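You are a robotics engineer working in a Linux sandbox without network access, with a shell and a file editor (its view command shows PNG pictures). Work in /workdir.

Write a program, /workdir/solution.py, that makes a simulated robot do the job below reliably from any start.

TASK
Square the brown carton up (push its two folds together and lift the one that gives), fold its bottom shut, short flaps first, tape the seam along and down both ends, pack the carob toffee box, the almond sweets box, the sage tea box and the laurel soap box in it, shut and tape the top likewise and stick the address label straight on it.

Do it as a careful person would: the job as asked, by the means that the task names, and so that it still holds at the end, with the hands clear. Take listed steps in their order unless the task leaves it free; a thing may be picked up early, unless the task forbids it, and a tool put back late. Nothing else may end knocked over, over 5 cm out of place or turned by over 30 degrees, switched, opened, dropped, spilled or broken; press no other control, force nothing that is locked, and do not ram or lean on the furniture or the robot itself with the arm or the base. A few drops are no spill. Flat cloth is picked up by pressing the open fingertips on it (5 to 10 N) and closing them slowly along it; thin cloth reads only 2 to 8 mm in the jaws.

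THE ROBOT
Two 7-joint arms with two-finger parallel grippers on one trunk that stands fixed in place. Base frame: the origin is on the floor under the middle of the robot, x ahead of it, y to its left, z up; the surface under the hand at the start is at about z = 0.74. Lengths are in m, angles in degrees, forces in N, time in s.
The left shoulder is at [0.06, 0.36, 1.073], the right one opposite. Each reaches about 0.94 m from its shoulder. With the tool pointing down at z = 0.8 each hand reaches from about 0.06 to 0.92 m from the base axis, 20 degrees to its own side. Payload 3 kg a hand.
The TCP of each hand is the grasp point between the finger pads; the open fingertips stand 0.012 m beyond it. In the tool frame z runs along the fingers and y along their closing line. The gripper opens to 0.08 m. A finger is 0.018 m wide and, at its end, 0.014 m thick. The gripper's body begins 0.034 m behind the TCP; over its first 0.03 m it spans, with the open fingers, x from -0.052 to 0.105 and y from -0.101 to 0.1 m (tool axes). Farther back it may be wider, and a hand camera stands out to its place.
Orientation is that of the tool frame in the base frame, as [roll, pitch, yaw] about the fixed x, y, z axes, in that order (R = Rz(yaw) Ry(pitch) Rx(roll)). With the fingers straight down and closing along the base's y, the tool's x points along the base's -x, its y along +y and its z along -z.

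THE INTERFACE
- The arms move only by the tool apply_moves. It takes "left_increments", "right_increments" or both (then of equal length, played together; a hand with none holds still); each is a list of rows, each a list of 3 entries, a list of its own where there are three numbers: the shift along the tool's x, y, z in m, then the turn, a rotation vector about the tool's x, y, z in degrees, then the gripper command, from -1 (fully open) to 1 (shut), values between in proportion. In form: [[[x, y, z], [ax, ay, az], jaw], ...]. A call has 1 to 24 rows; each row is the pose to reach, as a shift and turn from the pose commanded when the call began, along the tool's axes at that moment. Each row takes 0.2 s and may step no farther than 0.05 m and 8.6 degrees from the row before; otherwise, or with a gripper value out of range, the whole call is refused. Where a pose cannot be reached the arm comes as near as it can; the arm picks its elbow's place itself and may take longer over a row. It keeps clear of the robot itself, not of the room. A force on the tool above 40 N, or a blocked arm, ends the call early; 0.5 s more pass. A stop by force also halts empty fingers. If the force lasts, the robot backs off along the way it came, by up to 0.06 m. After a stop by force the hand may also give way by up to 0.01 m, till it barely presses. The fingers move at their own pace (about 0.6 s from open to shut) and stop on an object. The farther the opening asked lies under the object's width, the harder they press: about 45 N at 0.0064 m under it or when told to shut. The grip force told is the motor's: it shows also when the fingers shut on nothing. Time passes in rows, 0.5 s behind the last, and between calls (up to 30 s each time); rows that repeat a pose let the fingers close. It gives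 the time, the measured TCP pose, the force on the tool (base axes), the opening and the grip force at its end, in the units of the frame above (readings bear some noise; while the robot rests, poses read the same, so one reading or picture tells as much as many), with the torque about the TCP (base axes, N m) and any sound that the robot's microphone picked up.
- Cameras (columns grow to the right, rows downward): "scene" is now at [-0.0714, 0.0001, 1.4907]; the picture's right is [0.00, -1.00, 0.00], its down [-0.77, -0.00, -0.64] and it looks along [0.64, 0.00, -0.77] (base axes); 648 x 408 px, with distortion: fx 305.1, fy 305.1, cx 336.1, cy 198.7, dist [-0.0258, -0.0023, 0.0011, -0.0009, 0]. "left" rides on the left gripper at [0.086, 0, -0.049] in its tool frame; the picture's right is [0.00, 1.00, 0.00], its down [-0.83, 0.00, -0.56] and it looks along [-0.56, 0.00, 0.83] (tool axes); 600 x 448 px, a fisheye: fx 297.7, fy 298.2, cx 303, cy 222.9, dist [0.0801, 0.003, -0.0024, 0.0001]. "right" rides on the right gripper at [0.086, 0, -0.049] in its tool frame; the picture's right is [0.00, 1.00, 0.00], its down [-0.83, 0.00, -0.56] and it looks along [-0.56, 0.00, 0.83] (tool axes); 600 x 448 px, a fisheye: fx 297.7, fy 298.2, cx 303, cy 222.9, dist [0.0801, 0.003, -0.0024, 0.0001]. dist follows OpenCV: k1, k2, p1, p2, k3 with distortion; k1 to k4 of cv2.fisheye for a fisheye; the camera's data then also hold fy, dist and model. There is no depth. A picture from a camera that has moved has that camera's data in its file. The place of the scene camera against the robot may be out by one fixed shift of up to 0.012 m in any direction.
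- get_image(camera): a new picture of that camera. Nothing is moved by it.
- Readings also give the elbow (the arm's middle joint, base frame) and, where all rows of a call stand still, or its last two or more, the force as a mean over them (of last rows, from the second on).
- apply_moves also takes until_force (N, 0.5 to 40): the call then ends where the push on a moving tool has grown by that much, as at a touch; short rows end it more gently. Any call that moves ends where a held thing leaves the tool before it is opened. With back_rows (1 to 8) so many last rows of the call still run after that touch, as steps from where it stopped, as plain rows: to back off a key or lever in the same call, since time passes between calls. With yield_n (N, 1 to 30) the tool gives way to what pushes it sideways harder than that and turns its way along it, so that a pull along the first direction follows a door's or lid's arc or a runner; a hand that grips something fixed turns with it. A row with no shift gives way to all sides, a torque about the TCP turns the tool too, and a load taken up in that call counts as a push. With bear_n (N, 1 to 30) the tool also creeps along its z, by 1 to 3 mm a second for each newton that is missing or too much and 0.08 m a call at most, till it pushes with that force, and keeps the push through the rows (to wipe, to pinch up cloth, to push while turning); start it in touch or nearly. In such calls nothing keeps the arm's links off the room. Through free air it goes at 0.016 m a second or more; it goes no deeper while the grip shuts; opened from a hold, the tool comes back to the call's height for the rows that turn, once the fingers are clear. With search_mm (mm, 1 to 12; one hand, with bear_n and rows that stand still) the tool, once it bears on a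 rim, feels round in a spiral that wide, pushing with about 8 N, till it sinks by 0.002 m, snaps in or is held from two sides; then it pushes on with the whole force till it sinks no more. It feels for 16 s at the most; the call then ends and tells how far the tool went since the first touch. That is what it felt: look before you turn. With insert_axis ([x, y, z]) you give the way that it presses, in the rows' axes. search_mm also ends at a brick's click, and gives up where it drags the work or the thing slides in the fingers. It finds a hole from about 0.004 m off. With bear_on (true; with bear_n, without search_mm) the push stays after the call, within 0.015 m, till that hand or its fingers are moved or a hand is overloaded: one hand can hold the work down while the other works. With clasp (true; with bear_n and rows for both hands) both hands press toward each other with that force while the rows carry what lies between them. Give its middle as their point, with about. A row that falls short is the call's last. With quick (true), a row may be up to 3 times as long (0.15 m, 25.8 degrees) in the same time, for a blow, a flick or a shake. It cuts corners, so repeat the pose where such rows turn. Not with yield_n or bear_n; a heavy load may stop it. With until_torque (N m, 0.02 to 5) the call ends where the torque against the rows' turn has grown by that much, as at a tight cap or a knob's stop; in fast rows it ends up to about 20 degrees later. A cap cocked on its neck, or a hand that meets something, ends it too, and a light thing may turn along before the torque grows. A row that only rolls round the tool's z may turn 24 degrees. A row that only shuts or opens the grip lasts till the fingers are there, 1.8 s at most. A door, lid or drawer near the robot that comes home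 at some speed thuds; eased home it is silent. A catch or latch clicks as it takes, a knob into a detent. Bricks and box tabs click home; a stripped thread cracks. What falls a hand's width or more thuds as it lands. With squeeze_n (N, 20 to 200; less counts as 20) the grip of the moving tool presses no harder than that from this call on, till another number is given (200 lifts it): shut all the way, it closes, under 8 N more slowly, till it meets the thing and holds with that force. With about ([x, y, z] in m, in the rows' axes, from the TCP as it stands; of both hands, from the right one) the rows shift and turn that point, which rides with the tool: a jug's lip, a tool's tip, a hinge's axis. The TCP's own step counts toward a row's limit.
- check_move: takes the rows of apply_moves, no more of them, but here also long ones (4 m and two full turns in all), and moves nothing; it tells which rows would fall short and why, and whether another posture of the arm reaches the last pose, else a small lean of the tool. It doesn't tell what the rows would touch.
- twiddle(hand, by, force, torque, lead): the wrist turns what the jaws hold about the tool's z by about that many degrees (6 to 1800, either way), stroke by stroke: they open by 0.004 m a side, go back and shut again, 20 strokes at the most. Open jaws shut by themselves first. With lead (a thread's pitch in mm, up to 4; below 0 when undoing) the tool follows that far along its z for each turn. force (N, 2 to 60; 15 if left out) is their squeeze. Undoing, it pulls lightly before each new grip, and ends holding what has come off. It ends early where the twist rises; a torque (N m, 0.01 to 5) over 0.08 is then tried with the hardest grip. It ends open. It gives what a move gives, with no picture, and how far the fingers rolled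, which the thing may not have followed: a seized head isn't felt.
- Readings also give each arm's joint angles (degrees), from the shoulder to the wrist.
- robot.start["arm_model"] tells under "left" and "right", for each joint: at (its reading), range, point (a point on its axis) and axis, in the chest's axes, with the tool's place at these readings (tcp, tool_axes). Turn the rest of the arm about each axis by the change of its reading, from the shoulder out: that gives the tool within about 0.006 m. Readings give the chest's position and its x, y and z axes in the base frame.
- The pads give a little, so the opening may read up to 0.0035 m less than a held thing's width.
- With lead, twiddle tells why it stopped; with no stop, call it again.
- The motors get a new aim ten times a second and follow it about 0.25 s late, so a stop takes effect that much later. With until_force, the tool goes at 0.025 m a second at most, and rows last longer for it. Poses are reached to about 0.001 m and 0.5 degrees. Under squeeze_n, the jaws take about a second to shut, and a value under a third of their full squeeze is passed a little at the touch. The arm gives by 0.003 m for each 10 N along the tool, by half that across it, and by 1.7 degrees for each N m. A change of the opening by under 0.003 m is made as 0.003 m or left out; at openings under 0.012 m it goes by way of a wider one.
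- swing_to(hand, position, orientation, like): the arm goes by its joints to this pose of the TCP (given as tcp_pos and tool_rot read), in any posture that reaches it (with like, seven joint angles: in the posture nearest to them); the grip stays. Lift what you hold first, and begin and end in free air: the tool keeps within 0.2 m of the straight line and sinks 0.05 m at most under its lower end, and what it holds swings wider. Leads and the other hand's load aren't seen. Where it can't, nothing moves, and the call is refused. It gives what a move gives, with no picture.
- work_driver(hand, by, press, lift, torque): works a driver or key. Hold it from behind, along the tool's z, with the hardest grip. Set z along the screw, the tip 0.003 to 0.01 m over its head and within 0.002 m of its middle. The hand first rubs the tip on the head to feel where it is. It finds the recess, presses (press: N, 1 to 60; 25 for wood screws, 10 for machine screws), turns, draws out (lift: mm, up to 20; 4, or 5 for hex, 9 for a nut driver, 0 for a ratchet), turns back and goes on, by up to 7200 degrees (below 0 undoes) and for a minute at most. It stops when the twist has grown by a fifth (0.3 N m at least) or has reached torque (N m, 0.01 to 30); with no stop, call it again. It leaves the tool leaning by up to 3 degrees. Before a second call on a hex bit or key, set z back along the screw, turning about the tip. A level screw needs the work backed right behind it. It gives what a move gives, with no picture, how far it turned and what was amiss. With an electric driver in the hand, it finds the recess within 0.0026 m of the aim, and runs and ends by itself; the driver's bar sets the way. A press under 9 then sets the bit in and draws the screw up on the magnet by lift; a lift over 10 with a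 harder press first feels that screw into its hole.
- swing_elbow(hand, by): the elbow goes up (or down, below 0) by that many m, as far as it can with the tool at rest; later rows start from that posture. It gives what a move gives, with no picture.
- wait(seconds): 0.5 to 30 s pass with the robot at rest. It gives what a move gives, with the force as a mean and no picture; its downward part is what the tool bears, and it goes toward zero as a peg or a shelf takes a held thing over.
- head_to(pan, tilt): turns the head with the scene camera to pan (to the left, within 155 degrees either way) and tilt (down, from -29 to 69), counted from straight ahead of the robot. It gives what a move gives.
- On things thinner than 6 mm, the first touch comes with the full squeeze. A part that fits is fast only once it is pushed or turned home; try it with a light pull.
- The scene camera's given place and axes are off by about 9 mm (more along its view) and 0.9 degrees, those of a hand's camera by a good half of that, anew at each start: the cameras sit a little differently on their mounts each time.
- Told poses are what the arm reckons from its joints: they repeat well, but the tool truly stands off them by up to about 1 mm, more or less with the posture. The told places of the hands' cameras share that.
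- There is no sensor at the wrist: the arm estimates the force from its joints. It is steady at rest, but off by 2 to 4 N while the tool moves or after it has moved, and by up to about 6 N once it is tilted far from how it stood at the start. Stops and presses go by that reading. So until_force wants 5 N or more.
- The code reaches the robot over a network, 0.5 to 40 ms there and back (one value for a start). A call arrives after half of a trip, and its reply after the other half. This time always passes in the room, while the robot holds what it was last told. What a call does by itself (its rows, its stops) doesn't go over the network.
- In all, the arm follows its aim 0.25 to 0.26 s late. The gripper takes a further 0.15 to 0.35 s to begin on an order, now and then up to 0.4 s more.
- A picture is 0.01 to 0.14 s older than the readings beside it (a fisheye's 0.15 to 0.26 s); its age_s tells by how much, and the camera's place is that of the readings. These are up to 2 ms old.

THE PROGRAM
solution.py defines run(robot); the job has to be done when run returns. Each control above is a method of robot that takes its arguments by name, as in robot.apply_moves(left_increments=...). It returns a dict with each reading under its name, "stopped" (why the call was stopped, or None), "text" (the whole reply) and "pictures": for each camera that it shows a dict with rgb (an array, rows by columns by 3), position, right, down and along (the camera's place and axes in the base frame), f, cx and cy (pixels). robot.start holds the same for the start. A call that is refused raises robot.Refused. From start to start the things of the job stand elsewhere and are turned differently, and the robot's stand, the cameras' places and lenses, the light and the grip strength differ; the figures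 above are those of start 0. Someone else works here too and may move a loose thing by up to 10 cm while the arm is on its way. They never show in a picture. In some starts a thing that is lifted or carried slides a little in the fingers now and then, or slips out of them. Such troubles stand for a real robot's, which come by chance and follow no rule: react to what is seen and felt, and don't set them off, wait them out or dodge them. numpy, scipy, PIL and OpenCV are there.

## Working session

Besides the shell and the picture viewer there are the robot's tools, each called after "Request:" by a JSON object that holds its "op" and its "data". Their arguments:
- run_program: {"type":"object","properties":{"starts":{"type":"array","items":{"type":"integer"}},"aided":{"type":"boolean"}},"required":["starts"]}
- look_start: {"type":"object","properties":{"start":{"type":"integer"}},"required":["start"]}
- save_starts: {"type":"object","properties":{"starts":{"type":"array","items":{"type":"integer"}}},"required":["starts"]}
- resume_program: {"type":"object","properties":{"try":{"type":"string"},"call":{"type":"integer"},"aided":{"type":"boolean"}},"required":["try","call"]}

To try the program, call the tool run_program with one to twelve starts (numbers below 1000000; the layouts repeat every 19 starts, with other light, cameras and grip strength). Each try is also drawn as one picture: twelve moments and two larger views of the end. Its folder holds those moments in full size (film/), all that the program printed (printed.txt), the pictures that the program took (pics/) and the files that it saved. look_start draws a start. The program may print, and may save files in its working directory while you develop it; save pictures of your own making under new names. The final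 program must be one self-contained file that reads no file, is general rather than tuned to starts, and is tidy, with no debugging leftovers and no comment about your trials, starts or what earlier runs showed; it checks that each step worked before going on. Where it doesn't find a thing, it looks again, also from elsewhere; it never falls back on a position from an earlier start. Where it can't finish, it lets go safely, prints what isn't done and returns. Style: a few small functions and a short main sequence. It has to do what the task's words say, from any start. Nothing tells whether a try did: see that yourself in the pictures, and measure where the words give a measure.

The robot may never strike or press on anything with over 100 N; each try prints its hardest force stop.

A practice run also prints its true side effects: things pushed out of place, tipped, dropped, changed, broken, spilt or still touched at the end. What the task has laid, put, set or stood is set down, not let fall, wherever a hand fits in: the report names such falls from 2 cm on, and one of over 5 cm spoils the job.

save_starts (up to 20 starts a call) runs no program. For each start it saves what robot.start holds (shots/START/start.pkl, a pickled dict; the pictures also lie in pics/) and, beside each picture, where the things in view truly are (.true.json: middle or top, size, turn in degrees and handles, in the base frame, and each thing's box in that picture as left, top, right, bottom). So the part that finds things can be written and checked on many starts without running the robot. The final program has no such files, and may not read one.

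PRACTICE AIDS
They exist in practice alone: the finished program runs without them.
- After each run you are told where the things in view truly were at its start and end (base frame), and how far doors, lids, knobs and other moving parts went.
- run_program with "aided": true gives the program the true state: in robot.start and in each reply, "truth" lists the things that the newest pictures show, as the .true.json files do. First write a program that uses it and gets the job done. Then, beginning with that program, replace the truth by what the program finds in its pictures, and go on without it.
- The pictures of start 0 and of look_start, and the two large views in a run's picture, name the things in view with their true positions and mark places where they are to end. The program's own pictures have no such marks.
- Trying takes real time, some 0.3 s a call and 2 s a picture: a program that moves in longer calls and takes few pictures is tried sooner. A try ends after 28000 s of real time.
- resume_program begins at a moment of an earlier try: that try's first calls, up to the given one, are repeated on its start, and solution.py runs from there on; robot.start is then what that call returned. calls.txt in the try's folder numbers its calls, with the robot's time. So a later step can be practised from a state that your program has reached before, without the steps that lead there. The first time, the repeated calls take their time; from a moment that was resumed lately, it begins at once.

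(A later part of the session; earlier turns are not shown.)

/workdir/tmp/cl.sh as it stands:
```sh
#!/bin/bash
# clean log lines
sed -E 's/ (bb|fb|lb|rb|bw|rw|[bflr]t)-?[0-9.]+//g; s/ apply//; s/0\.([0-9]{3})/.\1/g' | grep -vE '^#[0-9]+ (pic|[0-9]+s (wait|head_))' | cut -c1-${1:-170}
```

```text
truly, at the end (base frame, m): brown carton middle [0.402, -0.16, 0.787], turned 43.0 degrees; address label middle [0.485, -0.237, 0.835], turned 134.0 degrees; brown carton back top flap middle [0.486, -0.241, 0.833], turned to 90.2 degrees (shut 90.0, open 0.0); brown carton left top flap middle [0.409, -0.257, 0.829], turned to 89.9 degrees (shut 90.0, open 0.0); brown carton back wall middle [0.512, -0.269, 0.787], turned to 92.5 degrees (shut 90.0, open 0.0); brown carton front top flap middle [0.428, -0.188, 0.833], turned to 90.2 degrees (shut 90.0, open 0.0); brown carton right top flap middle [0.505, -0.172, 0.829], turned to 89.9 degrees (shut 90.0, open 0.0); brown carton left wall middle [0.383, -0.284, 0.787], turned to 87.5 degrees (shut 90.0, open 0.0); brown carton right wall middle [0.532, -0.145, 0.787], turned to 87.5 degrees (shut 90.0, open 0.0); red tape gun middle [0.552, -0.637, 0.769], turned -7.0 degrees
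truly, parts that move: brown carton back bottom flap turns from 90 (shut) to 0 (open) degrees: 0 at the start, -45.6 to 90.3 on the way, 90 at the end; brown carton front bottom flap turns from 90 (shut) to 0 (open) degrees: 0 at the start, -44.9 to 90.3 on the way, 90 at the end; brown carton left bottom flap turns from 90 (shut) to 0 (open) degrees: 0 at the start, -0.2 to 107.5 on the way, 89.7 at the end; brown carton back wall turns from 90 (shut) to 0 (open) degrees: 178 at the start, 45.8 to 178 on the way, 92.5 at the end; brown carton right bottom flap turns from 90 (shut) to 0 (open) degrees: -0 at the start, -0.2 to 109.5 on the way, 89.7 at the end; brown carton left wall turns from 90 (shut) to 0 (open) degrees: 2 at the start, 2 to 134.2 on the way, 87.5 at the end; brown carton back top flap turns from 90 (shut) to 0 (open) degrees: 0 at the start, -65.2 to 90.2 on the way, 90.2 at the end; brown carton left top flap turns from 90 (shut) to 0 (open) degrees: 0 at the start, 0 to 91.5 on the way, 89.9 at the end
DONE ['a move was stopped (stopped in row 8 (left hand): the held t', 'a move was stopped (stopped in row 7 (right hand): the held ', 'a move was stopped (stopped in row 5 (left hand): the held t']

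start 21: the program ran to its end; ended at 1049 s after 652 calls; force stops 0; side effects: none; picture: runs/081_start21/film.png
truly, at the start (base frame, m): brown carton middle [0.405, -0.175, 0.742], turned -90.0 degrees; carob toffee box middle [0.333, -0.025, 0.756], turned -179.0 degrees; brown carton inside top [0.365, -0.175, 0.818], turned -90.0 degrees; almond sweets box middle [0.368, 0.108, 0.758], turned 166.0 degrees; sage tea box middle [0.503, -0.034, 0.76], turned -175.0 degrees; laurel soap box middle [0.39, 0.211, 0.755], turned 57.0 degrees; address label middle [0.535, 0.08, 0.815], turned -90.0 degrees; label feeder middle [0.561, 0.08, 0.777], turned -90.0 degrees; brown carton back top flap middle [0.489, -0.325, 0.751], turned to 0.0 degrees (shut 90.0, open 0.0); brown carton back wall middle [0.405, -0.325, 0.751], turned to 178.0 degrees (shut 90.0, open 0.0); brown carton front top flap middle [0.489, -0.175, 0.742], turned to 0.0 degrees (shut 90.0, open 0.0); brown carton left top flap middle [0.485, -0.15, 0.748], turned to 0.0 degrees (shut 90.0, open 0.0); brown carton left wall middle [0.405, -0.15, 0.748], turned to 2.0 degrees (shut 90.0, open 0.0); brown carton back bottom flap middle [0.321, -0.325, 0.751], turned to 0.0 degrees (shut 90.0, open 0.0); brown carton front bottom flap middle [0.321, -0.175, 0.742], turned to 0.0 degrees (shut 90.0, open 0.0); brown carton left bottom flap middle [0.325, -0.15, 0.748], turned to 0.0 degrees (shut 90.0, open 0.0)
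truly, at the end (base frame, m): brown carton middle [0.41, -0.17, 0.787], turned 37.0 degrees; address label middle [0.485, -0.258, 0.835], turned 126.0 degrees; brown carton back top flap middle [0.485, -0.259, 0.833], turned to 90.3 degrees (shut 90.0, open 0.0); brown carton left top flap middle [0.407, -0.267, 0.829], turned to 90.0 degrees (shut 90.0, open 0.0); brown carton back wall middle [0.508, -0.289, 0.787], turned to 92.6 degrees (shut 90.0, open 0.0); brown carton right top flap middle [0.511, -0.193, 0.829], turned to 90.0 degrees (shut 90.0, open 0.0); brown carton front top flap middle [0.433, -0.201, 0.833], turned to 90.3 degrees (shut 90.0, open 0.0); label feeder middle [0.561, 0.08, 0.777], turned -90.0 degrees; brown carton left wall middle [0.378, -0.291, 0.787], turned to 87.4 degrees (shut 90.0, open 0.0); red tape gun middle [0.45, -0.554, 0.769], turned 12.0 degrees; brown carton right wall middle [0.541, -0.169, 0.787], turned to 87.4 degrees (shut 90.0, open 0.0); leaflet middle [0.809, -0.25, 0.873], turned -90.0 degrees
truly, parts that move: brown carton back top flap turns from 90 (shut) to 0 (open) degrees: 0 at the start, -62.7 to 90.3 on the way, 90.3 at the end; brown carton back wall turns from 90 (shut) to 0 (open) degrees: 178 at the start, 46.2 to 178 on the way, 92.6 at the end; brown carton front top flap turns from 90 (shut) to 0 (open) degrees: 0 at the start, -63.6 to 90.3 on the way, 90.3 at the end; brown carton left top flap turns from 90 (shut) to 0 (open) degrees: 0 at the start, 0 to 93.8 on the way, 90 at the end; brown carton left wall turns from 90 (shut) to 0 (open) degrees: 2 at the start, 2 to 133.8 on the way, 87.4 at the end; brown carton back bottom flap turns from 90 (shut) to 0 (open) degrees: 0 at the start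, -45.4 to 90.3 on the way, 90 at the end; brown carton front bottom flap turns from 90 (shut) to 0 (open) degrees: 0 at the start, -45.5 to 90.3 on the way, 90 at the end; brown carton left bottom flap turns from 90 (shut) to 0 (open) degrees: 0 at the start, -0.5 to 108.3 on the way, 89.7 at the end
DONE []

start 23: the program ran to its end; ended at 1102 s after 688 calls; force stops 1, the hardest at 47 N; side effects: none; picture: runs/081_start23/film.png
truly, at the start (base frame, m): brown carton middle [0.405, -0.125, 0.742], turned -90.0 degrees; carob toffee box middle [0.296, 0.278, 0.756], turned 166.0 degrees; brown carton inside top [0.365, -0.125, 0.818], turned -90.0 degrees; almond sweets box middle [0.301, 0.123, 0.758], turned -172.0 degrees; sage tea box middle [0.426, 0.055, 0.76], turned -107.0 degrees; laurel soap box middle [0.419, 0.171, 0.755], turned 22.0 degrees; address label middle [0.535, 0.13, 0.815], turned -90.0 degrees; label feeder middle [0.561, 0.13, 0.777], turned -90.0 degrees; brown carton back top flap middle [0.489, -0.275, 0.751], turned to 0.0 degrees (shut 90.0, open 0.0); leaflet middle [0.809, -0.2, 0.873], turned -90.0 degrees; brown carton front top flap middle [0.489, -0.125, 0.742], turned to 0.0 degrees (shut 90.0, open 0.0); brown carton back wall middle [0.405, -0.275, 0.751], turned to 178.0 degrees (shut 90.0, open 0.0); brown carton left top flap middle [0.485, -0.1, 0.748], turned to 0.0 degrees (shut 90.0, open 0.0); brown carton left wall middle [0.405, -0.1, 0.748], turned to 2.0 degrees (shut 90.0, open 0.0); red tape gun middle [0.444, -0.506, 0.769], turned 10.0 degrees; brown carton back bottom flap middle [0.321, -0.275, 0.751], turned to 0.0 degrees (shut 90.0, open 0.0)
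truly, at the end (base frame, m): brown carton middle [0.396, -0.106, 0.787], turned 41.0 degrees; address label middle [0.474, -0.19, 0.835], turned 131.0 degrees; label feeder middle [0.561, 0.13, 0.777], turned -90.0 degrees; brown carton back top flap middle [0.477, -0.189, 0.833], turned to 90.3 degrees (shut 90.0, open 0.0); brown carton left top flap middle [0.4, -0.203, 0.829], turned to 90.0 degrees (shut 90.0, open 0.0); red tape gun middle [0.45, -0.506, 0.769], turned 11.0 degrees; brown carton back wall middle [0.502, -0.218, 0.787], turned to 92.6 degrees (shut 90.0, open 0.0); brown carton front top flap middle [0.421, -0.135, 0.833], turned to 90.3 degrees (shut 90.0, open 0.0); brown carton right top flap middle [0.498, -0.121, 0.829], turned to 90.0 degrees (shut 90.0, open 0.0); brown carton left wall middle [0.373, -0.229, 0.787], turned to 87.4 degrees (shut 90.0, open 0.0)
truly, parts that move: brown carton back top flap turns from 90 (shut) to 0 (open) degrees: 0 at the start, -69.6 to 90.3 on the way, 90.3 at the end; brown carton front top flap turns from 90 (shut) to 0 (open) degrees: 0 at the start, -64.2 to 90.3 on the way, 90.3 at the end; brown carton back wall turns from 90 (shut) to 0 (open) degrees: 178 at the start, 46.1 to 178 on the way, 92.6 at the end; brown carton left top flap turns from 90 (shut) to 0 (open) degrees: 0 at the start, 0 to 90.4 on the way, 90 at the end; brown carton left wall turns from 90 (shut) to 0 (open) degrees: 2 at the start, 2 to 133.9 on the way, 87.4 at the end; brown carton back bottom flap turns from 90 (shut) to 0 (open) degrees: 0 at the start, -45.8 to 90.3 on the way, 90 at the end; brown carton front bottom flap turns from 90 (shut) to 0 (open) degrees: 0 at the start, -45.2 to 90.3 on the way,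 90 at the end; brown carton left bottom flap turns from 90 (shut) to 0 (open) degrees: 0 at the start, -0.1 to 107.8 on the way, 89.7 at the end
DONE ['a move was stopped (stopped in row 1 (right hand): the force', 'a move was stopped (fell short)']

start 24: the program ran to its end; ended at 1203 s after 759 calls; force stops 0; side effects: none; picture: runs/081_start24/film.png
truly, at the start (base frame, m): brown carton middle [0.362, -0.209, 0.742], turned -68.0 degrees; carob toffee box middle [0.306, 0.054, 0.756], turned 44.0 degrees; brown carton inside top [0.326, -0.223, 0.818], turned -68.0 degrees; almond sweets box middle [0.49, 0.23, 0.758], turned 71.0 degrees; sage tea box middle [0.429, -0.015, 0.76], turned 95.0 degrees; laurel soap box middle [0.456, 0.093, 0.755], turned 122.0 degrees; address label middle [0.593, 0.069, 0.815], turned -79.0 degrees; brown carton back wall middle [0.419, -0.348, 0.751], turned to 178.0 degrees (shut 90.0, open 0.0); brown carton back top flap middle [0.496, -0.316, 0.751], turned to 0.0 degrees (shut 90.0, open 0.0); red tape gun middle [0.459, -0.529, 0.769], turned 6.0 degrees; label feeder middle [0.619, 0.074, 0.777], turned -79.0 degrees; brown carton back bottom flap middle [0.341, -0.379, 0.751], turned to 0.0 degrees (shut 90.0, open 0.0); brown carton front top flap middle [0.44, -0.177, 0.742], turned to 0.0 degrees (shut 90.0, open 0.0); brown carton left wall middle [0.353, -0.185, 0.748], turned to 2.0 degrees (shut 90.0, open 0.0); brown carton left top flap middle [0.427, -0.155, 0.748], turned to 0.0 degrees (shut 90.0, open 0.0); brown carton front bottom flap middle [0.285, -0.24, 0.742], turned to 0.0 degrees (shut 90.0, open 0.0)
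truly, at the end (base frame, m): brown carton middle [0.4, -0.086, 0.787], turned 32.0 degrees; address label middle [0.46, -0.182, 0.835], turned 122.0 degrees; brown carton back top flap middle [0.467, -0.18, 0.833], turned to 90.3 degrees (shut 90.0, open 0.0); red tape gun middle [0.464, -0.527, 0.769], turned 7.0 degrees; label feeder middle [0.619, 0.074, 0.777], turned -79.0 degrees; brown carton back wall middle [0.488, -0.213, 0.787], turned to 92.6 degrees (shut 90.0, open 0.0); brown carton left top flap middle [0.389, -0.182, 0.829], turned to 90.0 degrees (shut 90.0, open 0.0); brown carton right top flap middle [0.499, -0.117, 0.829], turned to 90.0 degrees (shut 90.0, open 0.0); brown carton front top flap middle [0.421, -0.118, 0.833], turned to 90.3 degrees (shut 90.0, open 0.0); brown carton left wall middle [0.358, -0.204, 0.787], turned to 87.4 degrees (shut 90.0, open 0.0)
truly, parts that move: brown carton back wall turns from 90 (shut) to 0 (open) degrees: 178 at the start, 45.8 to 178 on the way, 92.6 at the end; brown carton back top flap turns from 90 (shut) to 0 (open) degrees: 0 at the start, -68.5 to 90.3 on the way, 90.3 at the end; brown carton back bottom flap turns from 90 (shut) to 0 (open) degrees: 0 at the start, -45.4 to 90.3 on the way, 90 at the end; brown carton front top flap turns from 90 (shut) to 0 (open) degrees: 0 at the start, -63.4 to 90.3 on the way, 90.3 at the end; brown carton left wall turns from 90 (shut) to 0 (open) degrees: 2 at the start, 2 to 134.2 on the way, 87.4 at the end; brown carton left top flap turns from 90 (shut) to 0 (open) degrees: 0 at the start, 0 to 91.5 on the way, 90 at the end; brown carton front bottom flap turns from 90 (shut) to 0 (open) degrees: 0 at the start, -45.3 to 90.3 on the way,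 90 at the end; brown carton left bottom flap turns from 90 (shut) to 0 (open) degrees: 0 at the start, -0.3 to 107.6 on the way, 89.7 at the end
DONE ['the tape does not go down the end', 'a move was stopped (stopped in row 1 (right hand): the held ']

start 26: the program ran to its end; ended at 1089 s after 684 calls; force stops 0; side effects: none; picture: runs/081_start26/film.png
truly, at the start (base frame, m): carob toffee box middle [0.38, 0.117, 0.756], turned -91.0 degrees; brown carton inside top [0.588, -0.158, 0.818], turned 177.0 degrees; almond sweets box middle [0.371, 0.218, 0.758], turned -93.0 degrees; sage tea box middle [0.556, 0.21, 0.76], turned 173.0 degrees; laurel soap box middle [0.469, 0.004, 0.755], turned -49.0 degrees; address label middle [0.635, 0.08, 0.815], turned -90.0 degrees; label feeder middle [0.661, 0.08, 0.777], turned -90.0 degrees; brown carton back wall middle [0.436, -0.189, 0.751], turned to 178.0 degrees (shut 90.0, open 0.0); brown carton back top flap middle [0.432, -0.273, 0.751], turned to 0.0 degrees (shut 90.0, open 0.0); brown carton back bottom flap middle [0.441, -0.106, 0.751], turned to 0.0 degrees (shut 90.0, open 0.0); brown carton left wall middle [0.611, -0.199, 0.748], turned to 2.0 degrees (shut 90.0, open 0.0); brown carton right bottom flap middle [0.416, -0.108, 0.744], turned to -0.0 degrees (shut 90.0, open 0.0); brown carton front top flap middle [0.582, -0.281, 0.742], turned to 0.0 degrees (shut 90.0, open 0.0); brown carton left top flap middle [0.607, -0.278, 0.748], turned to 0.0 degrees (shut 90.0, open 0.0); brown carton front bottom flap middle [0.591, -0.114, 0.742], turned to 0.0 degrees (shut 90.0, open 0.0); brown carton left bottom flap middle [0.615, -0.119, 0.748], turned to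 0.0 degrees (shut 90.0, open 0.0)
truly, at the end (base frame, m): brown carton middle [0.4, -0.102, 0.787], turned 39.0 degrees; address label middle [0.469, -0.19, 0.835], turned 128.0 degrees; brown carton back top flap middle [0.477, -0.188, 0.833], turned to 90.3 degrees (shut 90.0, open 0.0); brown carton left top flap middle [0.399, -0.199, 0.829], turned to 90.0 degrees (shut 90.0, open 0.0); brown carton back wall middle [0.501, -0.218, 0.787], turned to 92.5 degrees (shut 90.0, open 0.0); red tape gun middle [0.55, -0.557, 0.769], turned 11.0 degrees; label feeder middle [0.661, 0.08, 0.777], turned -90.0 degrees; brown carton right top flap middle [0.501, -0.122, 0.829], turned to 90.0 degrees (shut 90.0, open 0.0); brown carton front top flap middle [0.424, -0.132, 0.833], turned to 90.3 degrees (shut 90.0, open 0.0); brown carton left wall middle [0.371, -0.224, 0.787], turned to 87.5 degrees (shut 90.0, open 0.0)
truly, parts that move: brown carton back wall turns from 90 (shut) to 0 (open) degrees: 178 at the start, 45.8 to 178 on the way, 92.5 at the end; brown carton back top flap turns from 90 (shut) to 0 (open) degrees: 0 at the start, -67.7 to 90.3 on the way, 90.3 at the end; brown carton back bottom flap turns from 90 (shut) to 0 (open) degrees: 0 at the start, -45.5 to 90.3 on the way, 90 at the end; brown carton left wall turns from 90 (shut) to 0 (open) degrees: 2 at the start, 2 to 134.2 on the way, 87.5 at the end; brown carton right bottom flap turns from 90 (shut) to 0 (open) degrees: -0 at the start, -0.1 to 109 on the way, 89.7 at the end; brown carton front top flap turns from 90 (shut) to 0 (open) degrees: 0 at the start, -59.5 to 90.3 on the way, 90.3 at the end; brown carton left top flap turns from 90 (shut) to 0 (open) degrees: 0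 at the start, 0 to 91.2 on the way, 90 at the end; brown carton front bottom flap turns from 90 (shut) to 0 (open) degrees: 0 at the start, -45.1 to 90.3 on the way, 90 at the end
DONE ['a move was stopped (stopped in row 5 (left hand): the held t', 'the sage tea box is not in the hand']

start 29: the program ran to its end; ended at 1040 s after 653 calls; force stops 0; side effects: none; picture: runs/081_start29/film.png
truly, at the start (base frame, m): brown carton middle [0.416, -0.182, 0.742], turned -20.0 degrees; carob toffee box middle [0.502, 0.068, 0.756], turned -11.0 degrees; brown carton inside top [0.403, -0.219, 0.818], turned -20.0 degrees; almond sweets box middle [0.393, 0.173, 0.758], turned -2.0 degrees; sage tea box middle [0.381, 0.027, 0.76], turned -57.0 degrees; laurel soap box middle [0.513, 0.165, 0.755], turned 71.0 degrees; address label middle [0.631, 0.047, 0.815], turned -74.0 degrees; label feeder middle [0.656, 0.055, 0.777], turned -74.0 degrees; brown carton back bottom flap middle [0.528, -0.313, 0.751], turned to 0.0 degrees (shut 90.0, open 0.0); brown carton back wall middle [0.557, -0.234, 0.751], turned to 178.0 degrees (shut 90.0, open 0.0); brown carton back top flap middle [0.586, -0.156, 0.751], turned to 0.0 degrees (shut 90.0, open 0.0); brown carton right top flap middle [0.608, -0.168, 0.744], turned to -0.0 degrees (shut 90.0, open 0.0); brown carton front bottom flap middle [0.387, -0.261, 0.742], turned to 0.0 degrees (shut 90.0, open 0.0); brown carton left bottom flap middle [0.365, -0.248, 0.748], turned to 0.0 degrees (shut 90.0, open 0.0); brown carton left wall middle [0.393, -0.173, 0.748], turned to 2.0 degrees (shut 90.0, open 0.0); brown carton front top flap middle [0.446, -0.104, 0.742], turned to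 0.0 degrees (shut 90.0, open 0.0)
truly, at the end (base frame, m): brown carton middle [0.418, -0.107, 0.787], turned 36.0 degrees; address label middle [0.448, -0.136, 0.835], turned 127.0 degrees; brown carton back top flap middle [0.491, -0.196, 0.833], turned to 90.3 degrees (shut 90.0, open 0.0); brown carton left top flap middle [0.413, -0.203, 0.829], turned to 90.0 degrees (shut 90.0, open 0.0); red tape gun middle [0.484, -0.514, 0.769], turned -3.0 degrees; brown carton back wall middle [0.514, -0.227, 0.787], turned to 92.6 degrees (shut 90.0, open 0.0); brown carton right top flap middle [0.518, -0.13, 0.829], turned to 90.0 degrees (shut 90.0, open 0.0); brown carton front top flap middle [0.44, -0.138, 0.833], turned to 90.3 degrees (shut 90.0, open 0.0); brown carton left wall middle [0.384, -0.227, 0.787], turned to 87.4 degrees (shut 90.0, open 0.0)
truly, parts that move: brown carton back bottom flap turns from 90 (shut) to 0 (open) degrees: 0 at the start, -45.3 to 90.3 on the way, 90 at the end; brown carton back wall turns from 90 (shut) to 0 (open) degrees: 178 at the start, 46 to 178 on the way, 92.6 at the end; brown carton back top flap turns from 90 (shut) to 0 (open) degrees: 0 at the start, -66 to 90.3 on the way, 90.3 at the end; brown carton right top flap turns from 90 (shut) to 0 (open) degrees: -0 at the start, -0.1 to 90.4 on the way, 90 at the end; brown carton front bottom flap turns from 90 (shut) to 0 (open) degrees: 0 at the start, -45 to 90.3 on the way, 90 at the end; brown carton left bottom flap turns from 90 (shut) to 0 (open) degrees: 0 at the start, -0.3 to 107.4 on the way, 89.7 at the end; brown carton left wall turns from 90 (shut) to 0 (open) degrees: 2 at the start, 2 to 134 on the way, 87.4 at the end; brown carton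 front top flap turns from 90 (shut) to 0 (open) degrees: 0 at the start, -63.7 to 90.3 on the way, 90.3 at the end
DONE []

start 32: the program ran to its end; ended at 1115 s after 686 calls; force stops 0; side effects: pp gun is still touched; picture: runs/081_start32/film.png
truly, at the start (base frame, m): brown carton middle [0.445, -0.181, 0.742], turned -68.0 degrees; carob toffee box middle [0.333, 0.019, 0.756], turned -92.0 degrees; brown carton inside top [0.408, -0.196, 0.818], turned -68.0 degrees; almond sweets box middle [0.386, 0.112, 0.758], turned -11.0 degrees; sage tea box middle [0.476, 0.089, 0.76], turned -80.0 degrees; laurel soap box middle [0.479, 0.218, 0.755], turned 46.0 degrees; address label middle [0.599, 0.181, 0.815], turned -89.0 degrees; label feeder middle [0.625, 0.182, 0.777], turned -89.0 degrees; brown carton back top flap middle [0.579, -0.288, 0.751], turned to 0.0 degrees (shut 90.0, open 0.0); brown carton back wall middle [0.501, -0.32, 0.751], turned to 178.0 degrees (shut 90.0, open 0.0); brown carton front top flap middle [0.523, -0.149, 0.742], turned to 0.0 degrees (shut 90.0, open 0.0); brown carton left top flap middle [0.51, -0.128, 0.748], turned to 0.0 degrees (shut 90.0, open 0.0); brown carton left wall middle [0.436, -0.158, 0.748], turned to 2.0 degrees (shut 90.0, open 0.0); brown carton back bottom flap middle [0.424, -0.351, 0.751], turned to 0.0 degrees (shut 90.0, open 0.0); brown carton left bottom flap middle [0.361, -0.188, 0.748], turned to 0.0 degrees (shut 90.0, open 0.0); brown carton front bottom flap middle [0.367, -0.212, 0.742], turned to 0.0 degrees (shut 90.0, open 0.0)
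truly, at the end (base frame, m): brown carton middle [0.359, -0.137, 0.787], turned 37.0 degrees; address label middle [0.599, 0.181, 0.815], turned -89.0 degrees; red tape gun middle [0.496, -0.2, 1.319], turned 4.0 degrees
truly, parts that move: brown carton back top flap turns from 90 (shut) to 0 (open) degrees: 0 at the start, -67.1 to 90.3 on the way, 50 at the end; brown carton back wall turns from 90 (shut) to 0 (open) degrees: 178 at the start, 45.9 to 178 on the way, 92.6 at the end; brown carton front top flap turns from 90 (shut) to 0 (open) degrees: 0 at the start, -65 to 90.3 on the way, 50.6 at the end; brown carton left top flap turns from 90 (shut) to 0 (open) degrees: 0 at the start, 0 to 90.3 on the way, 88.7 at the end; brown carton left wall turns from 90 (shut) to 0 (open) degrees: 2 at the start, 2 to 134.1 on the way, 87.4 at the end; brown carton back bottom flap turns from 90 (shut) to 0 (open) degrees: 0 at the start, -45.1 to 90.3 on the way, 90 at the end; brown carton left bottom flap turns from 90 (shut) to 0 (open) degrees: 0 at the start, 0 to 107.5 on the way, 89.7 at the end; brown carton front bottom flap turns from 90 (shut) to 0 (open) degrees: 0 at the start, -45.3 to 90.3 on the way, 90 at the end
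in tape GivenUp() ['the tape does not stick', 'the arms find no way to their next place', 'the tape gun has slid in the hand', 'the arms find no way to their next place']

start 36: the program ran to its end; ended at 1063 s after 666 calls; force stops 0; side effects: none; picture: runs/081_start36/film.png
truly, at the start (base frame, m): brown carton middle [0.445, -0.275, 0.742], turned -10.0 degrees; carob toffee box middle [0.316, -0.119, 0.756], turned -73.0 degrees; brown carton inside top [0.439, -0.314, 0.818], turned -10.0 degrees; almond sweets box middle [0.314, 0.08, 0.758], turned -41.0 degrees; sage tea box middle [0.409, -0.029, 0.76], turned -81.0 degrees; laurel soap box middle [0.425, 0.098, 0.755], turned 120.0 degrees; address label middle [0.558, -0.043, 0.815], turned -103.0 degrees; brown carton left bottom flap middle [0.407, -0.35, 0.748], turned to 0.0 degrees (shut 90.0, open 0.0); brown carton front bottom flap middle [0.431, -0.358, 0.742], turned to 0.0 degrees (shut 90.0, open 0.0); label feeder middle [0.583, -0.049, 0.777], turned -103.0 degrees; brown carton back bottom flap middle [0.579, -0.383, 0.751], turned to 0.0 degrees (shut 90.0, open 0.0); red tape gun middle [0.512, -0.633, 0.769], turned 11.0 degrees; brown carton left wall middle [0.421, -0.271, 0.748], turned to 2.0 degrees (shut 90.0, open 0.0); brown carton back wall middle [0.593, -0.301, 0.751], turned to 178.0 degrees (shut 90.0, open 0.0); brown carton left top flap middle [0.434, -0.192, 0.748], turned to 0.0 degrees (shut 90.0, open 0.0); brown carton front top flap middle [0.46, -0.193, 0.742], turned to 0.0 degrees (shut 90.0, open 0.0)
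truly, at the end (base frame, m): brown carton middle [0.386, -0.22, 0.787], turned 42.0 degrees; address label middle [0.47, -0.297, 0.835], turned 132.0 degrees; brown carton back top flap middle [0.468, -0.301, 0.833], turned to 90.3 degrees (shut 90.0, open 0.0); brown carton left top flap middle [0.392, -0.317, 0.829], turned to 89.9 degrees (shut 90.0, open 0.0); brown carton right top flap middle [0.488, -0.233, 0.829], turned to 89.9 degrees (shut 90.0, open 0.0); brown carton front top flap middle [0.411, -0.248, 0.833], turned to 90.2 degrees (shut 90.0, open 0.0); brown carton back wall middle [0.494, -0.329, 0.787], turned to 92.5 degrees (shut 90.0, open 0.0); label feeder middle [0.583, -0.049, 0.777], turned -103.0 degrees; brown carton right wall middle [0.515, -0.206, 0.787], turned to 87.5 degrees (shut 90.0, open 0.0); brown carton left wall middle [0.364, -0.343, 0.787], turned to 87.5 degrees (shut 90.0, open 0.0); red tape gun middle [0.518, -0.631, 0.769], turned 12.0 degrees
truly, parts that move: brown carton left bottom flap turns from 90 (shut) to 0 (open) degrees: 0 at the start, -0.1 to 106.5 on the way, 89.7 at the end; brown carton front bottom flap turns from 90 (shut) to 0 (open) degrees: 0 at the start, -44.5 to 90.3 on the way, 90 at the end; brown carton back bottom flap turns from 90 (shut) to 0 (open) degrees: 0 at the start, -45.3 to 90.3 on the way, 90 at the end; brown carton left wall turns from 90 (shut) to 0 (open) degrees: 2 at the start, 2 to 134.2 on the way, 87.5 at the end; brown carton back wall turns from 90 (shut) to 0 (open) degrees: 178 at the start, 45.8 to 178 on the way, 92.5 at the end; brown carton left top flap turns from 90 (shut) to 0 (open) degrees: 0 at the start, 0 to 93.1 on the way, 89.9 at the end; brown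 carton front top flap turns from 90 (shut) to 0 (open) degrees: 0 at the start, -63.8 to 90.3 on the way, 90.2 at the end; brown carton back top flap turns from 90 (shut) to 0 (open) degrees: 0 at the start, -64 to 90.3 on the way, 90.3 at the end
DONE ['a move was stopped (stopped in row 5 (right hand): the held ']

start 31: the program ran to its end; ended at 1038 s after 638 calls; force stops 0; side effects: none; picture: runs/081_start31/film.png
truly, at the start (base frame, m): brown carton middle [0.587, -0.189, 0.742], turned -70.0 degrees; carob toffee box middle [0.486, 0.011, 0.756], turned -21.0 degrees; brown carton inside top [0.55, -0.202, 0.818], turned -70.0 degrees; almond sweets box middle [0.39, 0.108, 0.758], turned 156.0 degrees; sage tea box middle [0.546, 0.126, 0.76], turned 172.0 degrees; laurel soap box middle [0.657, 0.19, 0.755], turned -46.0 degrees; address label middle [0.684, 0.038, 0.815], turned -104.0 degrees; label feeder middle [0.71, 0.032, 0.777], turned -104.0 degrees; brown carton left bottom flap middle [0.503, -0.192, 0.748], turned to 0.0 degrees (shut 90.0, open 0.0); brown carton front bottom flap middle [0.508, -0.217, 0.742], turned to 0.0 degrees (shut 90.0, open 0.0); brown carton back bottom flap middle [0.559, -0.359, 0.751], turned to 0.0 degrees (shut 90.0, open 0.0); brown carton left wall middle [0.579, -0.166, 0.748], turned to 2.0 degrees (shut 90.0, open 0.0); brown carton back wall middle [0.638, -0.33, 0.751], turned to 178.0 degrees (shut 90.0, open 0.0); brown carton left top flap middle [0.654, -0.139, 0.748], turned to 0.0 degrees (shut 90.0, open 0.0); brown carton front top flap middle [0.666, -0.161, 0.742], turned to 0.0 degrees (shut 90.0, open 0.0); brown carton back top flap middle [0.716,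 -0.302, 0.751], turned to 0.0 degrees (shut 90.0, open 0.0)
truly, at the end (base frame, m): brown carton middle [0.403, -0.104, 0.787], turned 39.0 degrees; address label middle [0.477, -0.191, 0.835], turned 129.0 degrees; brown carton back top flap middle [0.48, -0.19, 0.833], turned to 90.3 degrees (shut 90.0, open 0.0); brown carton left top flap middle [0.403, -0.201, 0.829], turned to 90.0 degrees (shut 90.0, open 0.0); brown carton back wall middle [0.504, -0.22, 0.787], turned to 92.6 degrees (shut 90.0, open 0.0); brown carton right top flap middle [0.504, -0.124, 0.829], turned to 90.0 degrees (shut 90.0, open 0.0); brown carton front top flap middle [0.427, -0.134, 0.833], turned to 90.3 degrees (shut 90.0, open 0.0); brown carton left wall middle [0.374, -0.226, 0.787], turned to 87.4 degrees (shut 90.0, open 0.0); red tape gun middle [0.639, -0.582, 0.769], turned -10.0 degrees; label feeder middle [0.71, 0.032, 0.777], turned -104.0 degrees
truly, parts that move: brown carton left bottom flap turns from 90 (shut) to 0 (open) degrees: 0 at the start, 0 to 107.7 on the way, 89.7 at the end; brown carton front bottom flap turns from 90 (shut) to 0 (open) degrees: 0 at the start, -44.7 to 90.3 on the way, 90 at the end; brown carton back bottom flap turns from 90 (shut) to 0 (open) degrees: 0 at the start, -45.3 to 90.3 on the way, 90 at the end; brown carton left wall turns from 90 (shut) to 0 (open) degrees: 2 at the start, 2 to 134.1 on the way, 87.4 at the end; brown carton back wall turns from 90 (shut) to 0 (open) degrees: 178 at the start, 45.9 to 178 on the way, 92.6 at the end; brown carton left top flap turns from 90 (shut) to 0 (open) degrees: 0 at the start, 0 to 91.5 on the way, 90 at the end; brown carton front top flap turns from 90 (shut) to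 0 (open) degrees: 0 at the start, -62 to 90.3 on the way, 90.3 at the end; brown carton back top flap turns from 90 (shut) to 0 (open) degrees: 0 at the start, -68.3 to 90.3 on the way, 90.3 at the end
DONE []
```

```bash
cd /workdir; for n in 3 14; do echo == $n; sed -n '/^STEP 16/,$p' runs/081_start$n/log.txt | tmp/cl.sh 200 | head -40; grep -E "bench|STEP 1[0-6]" runs/081_start$n/log.txt | tr '\n' ';'; done
```

```text
== 3
STEP 16 stick_label call 664 t 1067.3
#665 1074s L[.424 .077 .914] F[-1.3 -0.9 1.3] w70 lw87.4
  ready 1 / 2 3.63 l0r0 0s
  note label (.537,.080,1) err[2 -0] 0.7
#668 1076s L[.428 .078 .915] F[-1.4 -2.3 0.6] w50 lw87.4
#669 1078s L[.457 .078 .845] F[-0.9 -1.8 0.0] w50 lw87.4
#670 1080s L[.488 .078 .830] F[0.7 -0.2 -0.6] w50 lw87.4
#671 1085s L[.452 .078 .875] F[-1.2 -0.9 -0.2] w0 lw87.4
#672 1088s L[.433 .078 .965] F[-2.0 -0.4 0.0] w0 lw87.4
#673 1090s L[.432 .078 1.137] F[-3.4 -2.5 0.2] w0 lw87.4
  REFUSED it found no way there; nothing moved
  enter left False dq  [ 39  22   7  86  43  79 -14]
#674 1092s L[.477 .239 1.137] F[-1.2 -0.5 -0.8] w0 lw87.4
#675 1095s R[.519 -.400 1.138] F[-1.4 -1.0 -1.5] w50 lw87.4
  WITHDRAW ['3.65 l0r0', '3.08 l2r2', '2.63 r2l2'] [0.93, 0.96, 0.87]
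#676 1096s L[.504 .227 1.137] F[-1.5 -0.1 0.1] w0 lw87.4
  REFUSED it found no way there; nothing moved
  enter left False dq  [ 39  22   7  86  43  79 -14]
#677 1097s L[.503 .227 1.137] F[-2.3 -1.4 -0.3] w0 lw87.4
#678 1098s R[.468 -.340 1.156] F[-0.1 0.0 -2.1] w50 lw87.4
  WITHDRAW ['3.65 l0r0', '3.08 l2r2', '2.63 r2l2', '2.89 l2r0', '2.65 r2l2'] [0.93, 0.96, 0.87]
#679 1100s L[.503 .227 1.137] F[-2.1 0.0 -0.4] w0 lw87.4
  REFUSED it found no way there; nothing moved
  enter left False dq  [ 39  22   7  86  43  79 -14]
#680 1101s L[.503 .227 1.137] F[-2.0 -0.3 -0.4] w0 lw87.4
#681 1102s R[.518 -.279 1.197] F[-1.9 -0.5 0.0] w50 lw87.4
  WITHDRAW ['3.65 l0r0', '3.08 l2r2', '2.63 r2l2', '2.89 l2r0', '2.65 r2l2', '3.19 l2r0', '2.74 r2l2'] [0.93, 0.96, 0.87]
#682 1106s R[.383 -.302 .979] F[0.7 -1.0 -1.5] w50 lw87.4
#683 1106s L[.503 .227 1.137] F[-0.5 -0.9 0.3] w0 lw87.4
  REFUSED it found no way there; nothing moved
  enter left False dq  [ 39  22   7  86  43  79 -14]
#684 1107s L[.487 .223 1.167] F[-2.8 -1.7 0.0] w0 lw87.4
#685 1110s R[.468 -.220 1.198] F[-1.9 -0.9 -1.7] w50 lw87.4
  WITHDRAW ['3.08 l2r2', '2.63 r2l2', '2.89 l2r0', '2.65 r2l2', '3.19 l2r0', '2.74 r2l2', '3.25 r0l2', '2.79 r2l2'] [0.93, 0.96, 0.87]
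  FAILED the arms find no way to their next place insist:1428 stick_label:1741 at_carton:1379 approach:1372 ready:366 ['3.19 l2r0', '2.74 r2l2', '3.25 r0l2', '2.79 r2l2'] [0.59, 0.93, 0.96, 0.87]
the arms find no way to their next place
#686 1111s L[.487 .223 1.167] F[-1.4 -0.9 0.7] w0 lw87.4
#687 1112s R[.468 -.220 1.197] F[-0.1 -0.8 -1.2] w50 lw87.4
#689 1114s R[.520 -.401 1.198] F[-1.4 -1.1 -1.1] w50
#690 1115s L[.498 .218 1.167] F[-1.4 -1.7 -0.4] w0
  bench (0.440,-0.220,-137) lean 68 of 68 9s;STEP 10 splay call 414 t 665.8;STEP 11 pack call 426 t 678.3;STEP 12 fold_short_flaps call 550 t 886.1;STEP 13 fold_long_flaps call 568 t 912.3;STEP 14 tape call 584 t 943.1;STEP 15 return_gun call 655 t 1050.2;STEP 16 stick_label call 664 t 1067.3;== 14
STEP 16 stick_label call 655 t 1046.7
#656 1051s L[.442 .125 .915] F[-1.6 0.1 -0.2] w70 lw87.4
  ready 0 / 2 3.37 l0r0 0s
  note label (.546,.090,-17) err[-1 -1] 0.7
#659 1053s L[.441 .122 .915] F[-0.8 0.5 0.1] w50 lw87.4
#660 1055s L[.469 .114 .845] F[-1.3 -0.9 1.1] w50 lw87.4
#661 1057s L[.499 .105 .829] F[-1.4 -0.5 0.8] w50 lw87.4
#662 1062s L[.464 .116 .875] F[-0.4 0.0 0.6] w0 lw87.4
#663 1065s L[.446 .120 .965] F[-1.0 0.7 0.7] w0 lw87.4
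#664 1068s L[.486 .256 1.137] F[-0.8 0.2 0.9] w0
#665 1072s R[.520 -.400 1.138] F[-0.9 0.3 3.3] w50
  WITHDRAW ['3.59 l0r0', '-0.02 r2l2', '-0.02 r2l2'] [0.98, 0.96, 0.84]
#666 1073s L[.517 .249 1.137] F[-1.3 -0.6 0.5] w0
  REFUSED it found no way there; nothing moved
  enter left False dq  [ -50   22  102  122   27   50 -176]
#667 1074s L[.493 .294 1.148] F[-1.4 -0.8 -0.4] w0
#668 1076s R[.470 -.340 1.157] F[0.6 -0.2 1.9] w50 lw87.4
  WITHDRAW ['3.59 l0r0', '-0.02 r2l2', '-0.02 r2l2', '2.74 l2r0', '2.18 r2l2'] [0.98, 0.96, 0.84]
#669 1077s L[.523 .292 1.147] F[-0.6 -0.2 0.6] w0 lw87.4
  REFUSED it found no way there; nothing moved
  enter left False dq  [ -50   22  102  122   27   50 -176]
#670 1078s L[.523 .292 1.147] F[0.7 -1.0 -0.4] w0 lw87.4
#671 1079s R[.519 -.280 1.198] F[0.3 0.0 1.0] w50
  WITHDRAW ['3.59 l0r0', '-0.02 r2l2', '-0.02 r2l2', '2.74 l2r0', '2.18 r2l2', '2.67 l2r0', '2.17 r2l2'] [0.98, 0.96, 0.84]
#672 1081s R[.520 -.280 1.198] F[-0.4 0.2 1.0] w50
#673 1083s swing R[.364 -.191 1.137] F[-0.8 0.6 1.7] w50 lw87.4
#674 1085s R[.327 -.205 .979] F[0.6 -1.0 3.1] w50 lw87.4
  enter right True dq [0 0 0 0 0 0 0] [ 87 -69 -47 147 -35  80 -31]
#675 1086s L[.523 .292 1.147] F[-0.3 0.9 1.0] w0 lw87.4
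  REFUSED it found no way there; nothing moved
  enter left False dq  [ -50   22  102  122   27   50 -176]
#676 1088s R[.471 -.219 1.198] F[0.5 1.0 1.9] w50 lw87.4
#677 1089s L[.523 .292 1.147] F[-1.1 -0.6 0.5] w0 lw87.4
  WITHDRAW ['-0.02 r2l2', '-0.02 r2l2', '2.74 l2r0', '2.18 r2l2', '2.67 l2r0', '2.17 r2l2', '2.92 r2l2', '2.29 r2l2'] [0.98, 0.96, 0.84]
  FAILED the arms find no way to their next place insist:1428 stick_label:1741 at_carton:1379 approach:1372 ready:366 ['2.67 l2r0', '2.17 r2l2', '2.92 r2l2', '2.29 r2l2'] [0.44, 0.98, 0.96, 0.84]
the arms find no way to their next place
#678 1090s L[.523 .292 1.147] F[-1.1 -0.7 0.7] w0 lw87.4
#679 1091s R[.471 -.220 1.197] F[0.0 2.0 0.7] w50 lw87.4
#681 1094s R[.521 -.400 1.196] F[-1.2 -0.4 3.6] w50 
#682 1095s L[.524 .292 1.147] F[-0.7 -0.7 0.1] w0 
  bench (0.360,-0.100,-121) lean 56 of 56 9s;STEP 10 splay call 413 t 642.4;STEP 11 pack call 427 t 658.4;STEP 12 fold_short_flaps call 543 t 866.0;STEP 13 fold_long_flaps call 559 t 888.0;STEP 14 tape call 575 t 918.3;STEP 15 return_gun call 645 t 1026.5;STEP 16 stick_label call 655 t 1046.7;
```

```bash
cd /workdir && sed -n '/^STEP 14/,$p' runs/081_start32/log.txt | tmp/cl.sh 210 | head -110; grep bench runs/081_start32/log.txt
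```

```text
STEP 14 tape call 533 t 837.7
#534 844s R[.589 -.559 1.020] F[-1.0 0.6 0.0] w12 lw87.5
#535 845s R[.588 -.558 .943] F[-0.3 -0.2 0.9] w12 lw87.5
  ready 0 / 1 3.50 l0r1 0s
  note tape g (.552,-.544,5) err[-2 -0] 1.0
#538 848s R[.519 -.563 .863] F[0.2 0.5 -0.5] w60 lw87.5
#539 849s R[.519 -.564 .823] F[-1.0 0.9 1.3] w60 lw87.5
#540 851s R[.519 -.564 .773] F[-1.2 -0.3 0.4] w60 lw87.5
#541 853s R[.534 -.563 .773] F[-3.0 -1.0 0.0] w29 lw87.5
#542 854s R[.534 -.563 .773] F[-1.6 -0.7 -0.4] w22 lw87.5
#543 856s R[.534 -.563 .813] F[-1.9 -0.5 -5.8] w22 lw87.5
#544 858s R[.534 -.563 .970] F[0.0 0.0 -3.3] w22 lw87.5
  grip [-24 17 0] ry4 true [-26 17 8] ry7
#546 863s R[.534 -.563 1.204] F[-0.3 -0.5 -3.9] w22 lw87.5
#547 866s swing R[.582 -.048 1.204] F[-0.7 -4.7 0.8] w22 lw87.5
#548 868s R[.582 -.048 1.099] F[-0.6 -3.2 0.0] w22 lw87.5
  enter right True dq [ 1  0 -2  0  1  1  0] [ 10  26   0  85  74 116  64]
#549 870s L[.396 -.209 .968] F[0.6 -0.2 -0.1] w12 lw87.5
  ready 0 / 1 3.30 r2l0 1s
  grip [-25 17 -4] ry1 true [-26 17 8] ry7
  look top (.446,-.160,-140) [95 40 92 46 87] sh0.92 err[3 2] yaw-0.6 tilt90 lw88 0s
#554 874s L[.394 -.207 .869] F[0.7 0.3 4.3] w70 lw87.5
#555 876s L[.394 -.207 .849] F[-2.5 0.7 18.2] w70 lw87.5
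#556 879s R[.575 -.047 .956] F[-1.0 -4.4 1.3] w22 lw87.5
#557 880s R[.568 -.053 .957] F[-0.6 -4.4 -1.2] w22 lw87.5
  push 0.0 [-130 0 -44] C [446 -160 833]
#558 881s R[.566 -.054 .956] F[-0.4 -4.6 -1.1] w22 lw87.5
  push 0.3 [-128 0 -44] C [446 -160 833]
#559 881s R[.564 -.056 .956] F[0.1 -4.4 -0.5] w22 lw87.5
  push 0.6 [-126 0 -44] C [446 -160 833]
#560 882s R[.563 -.057 .956] F[-0.2 -3.9 -1.2] w22 lw87.5
  push 0.4 [-124 0 -44] C [446 -160 833]
#561 883s R[.561 -.058 .956] F[-0.4 -3.8 -1.5] w22 lw87.5
  push 0.6 [-122 0 -44] C [446 -160 833]
#562 884s R[.560 -.060 .957] F[-0.2 -3.9 -1.5] w22 lw87.5
  push 0.2 [-120 0 -44] C [446 -160 833]
#563 884s R[.558 -.061 .957] F[-0.9 -3.6 -1.6] w22 lw87.5
  push 0.2 [-118 0 -44] C [446 -160 833]
#564 885s R[.557 -.062 .956] F[0.0 -3.3 -1.4] w22 lw87.5
  push 1.1 [-116 0 -44] C [446 -160 833]
#565 886s R[.556 -.063 .957] F[1.7 -2.8 -1.2] w22 lw87.5
  push 2.9 [-114 0 -44] C [446 -160 833]
#566 886s R[.554 -.064 .957] F[2.6 -1.3 -1.8] w22 lw87.5
  push 4.7 [-112 0 -44] C [446 -160 833]
#567 887s R[.553 -.065 .957] F[3.5 -0.4 -0.8] w22 lw87.5
  push 6.1 [-110 0 -44] C [446 -160 833]
#568 888s R[.552 -.066 .957] F[4.5 0.9 -0.8] w22 lw87.5
  push 6.7 [-108 0 -44] C [446 -160 833]
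#569 890s R[.551 -.066 .977] F[3.5 -1.6 0.3] w22 lw87.4
  push 5.8 [-110 -0 -24] C [444 -161 833]
#570 890s R[.550 -.067 .978] F[3.5 -0.5 -0.1] w22 lw87.4
  push 6.8 [-108 0 -24] C [444 -161 833]
#571 891s R[.548 -.068 .978] F[3.0 0.6 0.2] w22 lw87.4
  push 8.7 [-106 0 -24] C [444 -161 833]
#572 892s R[.547 -.069 .977] F[3.8 0.4 -0.6] w22 lw87.4
  push 8.9 [-104 0 -24] C [444 -161 833]
#573 893s R[.545 -.070 .977] F[4.2 0.3 -0.9] w23 lw87.4
  push 10.3 [-102 0 -24] C [444 -161 833]
#574 893s R[.543 -.072 .978] F[4.2 0.5 -0.4] w23 lw87.4
  push 10.6 [-100 0 -24] C [444 -161 833]
#575 894s R[.542 -.073 .977] F[5.5 0.6 -0.9] w23 lw87.4
  push 12.3 [-98 0 -24] C [444 -161 833]
  FAILED the tape does not stick run:1871 insist:1428 tape:1692 lay:1660 ['3.55 l0r0'] [0.99, 0.96, 0.74, 0.92]
the tape does not stick
#576 897s L[.398 -.197 .950] F[-0.1 0.9 0.2] w70 lw87.4
#577 898s R[.541 -.075 .976] F[0.1 -4.1 0.6] w22 lw87.4
#579 904s L[.453 .072 1.076] F[-0.6 -0.5 1.5] w70
#580 910s L[.520 .399 1.138] F[0.0 0.2 0.8] w70
#581 915s R[.534 -.192 1.206] F[-2.1 -4.6 -0.7] w22
#582 918s R[.520 -.399 1.206] F[-0.6 -4.4 -1.4] w22
  WITHDRAW ['3.55 l0r0', '-1.59 l0r1'] [0.96, 0.74, 0.92]
#583 923s R[.525 -.563 .972] F[-0.8 1.0 -4.5] w22 lw87.4
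  ready 0 / 1 3.53 l0r0 1s
#585 927s R[.526 -.562 .812] F[-0.9 -1.4 -3.4] w22 lw87.4
#586 930s R[.526 -.563 .774] F[-1.3 -0.2 2.5] w22 lw87.4
#587 932s R[.526 -.563 .774] F[-1.1 -0.8 0.8] w50 lw87.4
#588 933s R[.526 -.563 .823] F[-0.4 -1.9 -0.1] w50 lw87.4
#589 934s R[.526 -.562 .901] F[-1.4 -0.3 0.1] w50 lw87.4
  note tape g (.552,-.544,4) err[-2 0] 0.3
#592 936s L[.520 .400 1.137] F[-0.3 -0.4 2.8] w70 lw87.4
#593 939s R[.521 -.400 1.137] F[1.4 -0.3 -1.2] w50 lw87.4
  WITHDRAW [] [0.96, 0.74, 0.92]
  LET GO done
#594 941s R[.590 -.558 .943] F[-1.4 1.0 -0.1] w50 lw87.4
  ready 0 / 1 3.53 r0l0 0s
  note tape g (.552,-.544,5) err[-2 -0] 1.2
#597 944s R[.518 -.564 .863] F[-1.4 0.2 1.7] w60 lw87.4
#598 945s R[.517 -.564 .823] F[0.6 0.2 0.8] w60 lw87.4
#599 947s R[.518 -.563 .773] F[1.0 -0.3 1.3] w60 lw87.4
#600 949s R[.533 -.562 .773] F[-0.5 0.5 -0.6] w30 lw87.4
#601 950s R[.533 -.563 .773] F[-0.1 0.0 1.0] w22 lw87.4
#602 952s R[.532 -.562 .812] F[-0.1 -0.6 -4.6] w22 lw87.4
#603 954s R[.532 -.564 .969] F[-0.1 -1.3 -4.2] w22 lw87.4
  grip [-24 17 0] ry4 true [-27 17 7] ry6
#605 961s L[.450 .062 1.043] F[0.9 -0.8 1.1] w70 lw87.4
#606 965s L[.394 -.207 .967] F[-0.3 1.4 1.0] w70 lw87.4
#607 971s R[.545 -.446 1.205] F[-1.2 -0.1 -4.1] w22 lw87.4
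#608 976s R[.579 -.092 1.206] F[-1.6 -4.6 -0.1] w22 lw87.4
#609 978s R[.583 -.047 1.102] F[-1.1 -3.6 0.2] w22 lw87.4
  ready 0 / 1 3.50 l0r1 1s
  grip [-25 17 -5] ry1 true [-26 17 7] ry7
  look top (.404,-.198,-143) [97 38 92 49 92] sh0.93 err[-1 1] yaw-0.2 tilt90 lw87 1s
  NOT POISED []
#614 986s L[.451 .068 1.081] F[-0.3 -0.6 -0.1] w70
#615 991s L[.517 .401 1.137] F[0.8 -0.6 -0.3] w70
#616 997s R[.539 -.297 1.205] F[0.2 -3.4 -0.3] w22
#617 999s R[.521 -.400 1.204] F[-0.6 -3.7 -0.2] w22
  WITHDRAW ['-0.73 r2l0'] [0.74, 0.92, 0.93]
#618 1002s L[.468 .341 1.157] F[1.4 1.8 1.7] w70
#619 1003s R[.471 -.341 1.224] F[0.3 -5.0 0.5] w22
  bench (0.460,-0.160,-143) lean 56 of 56 8s
```

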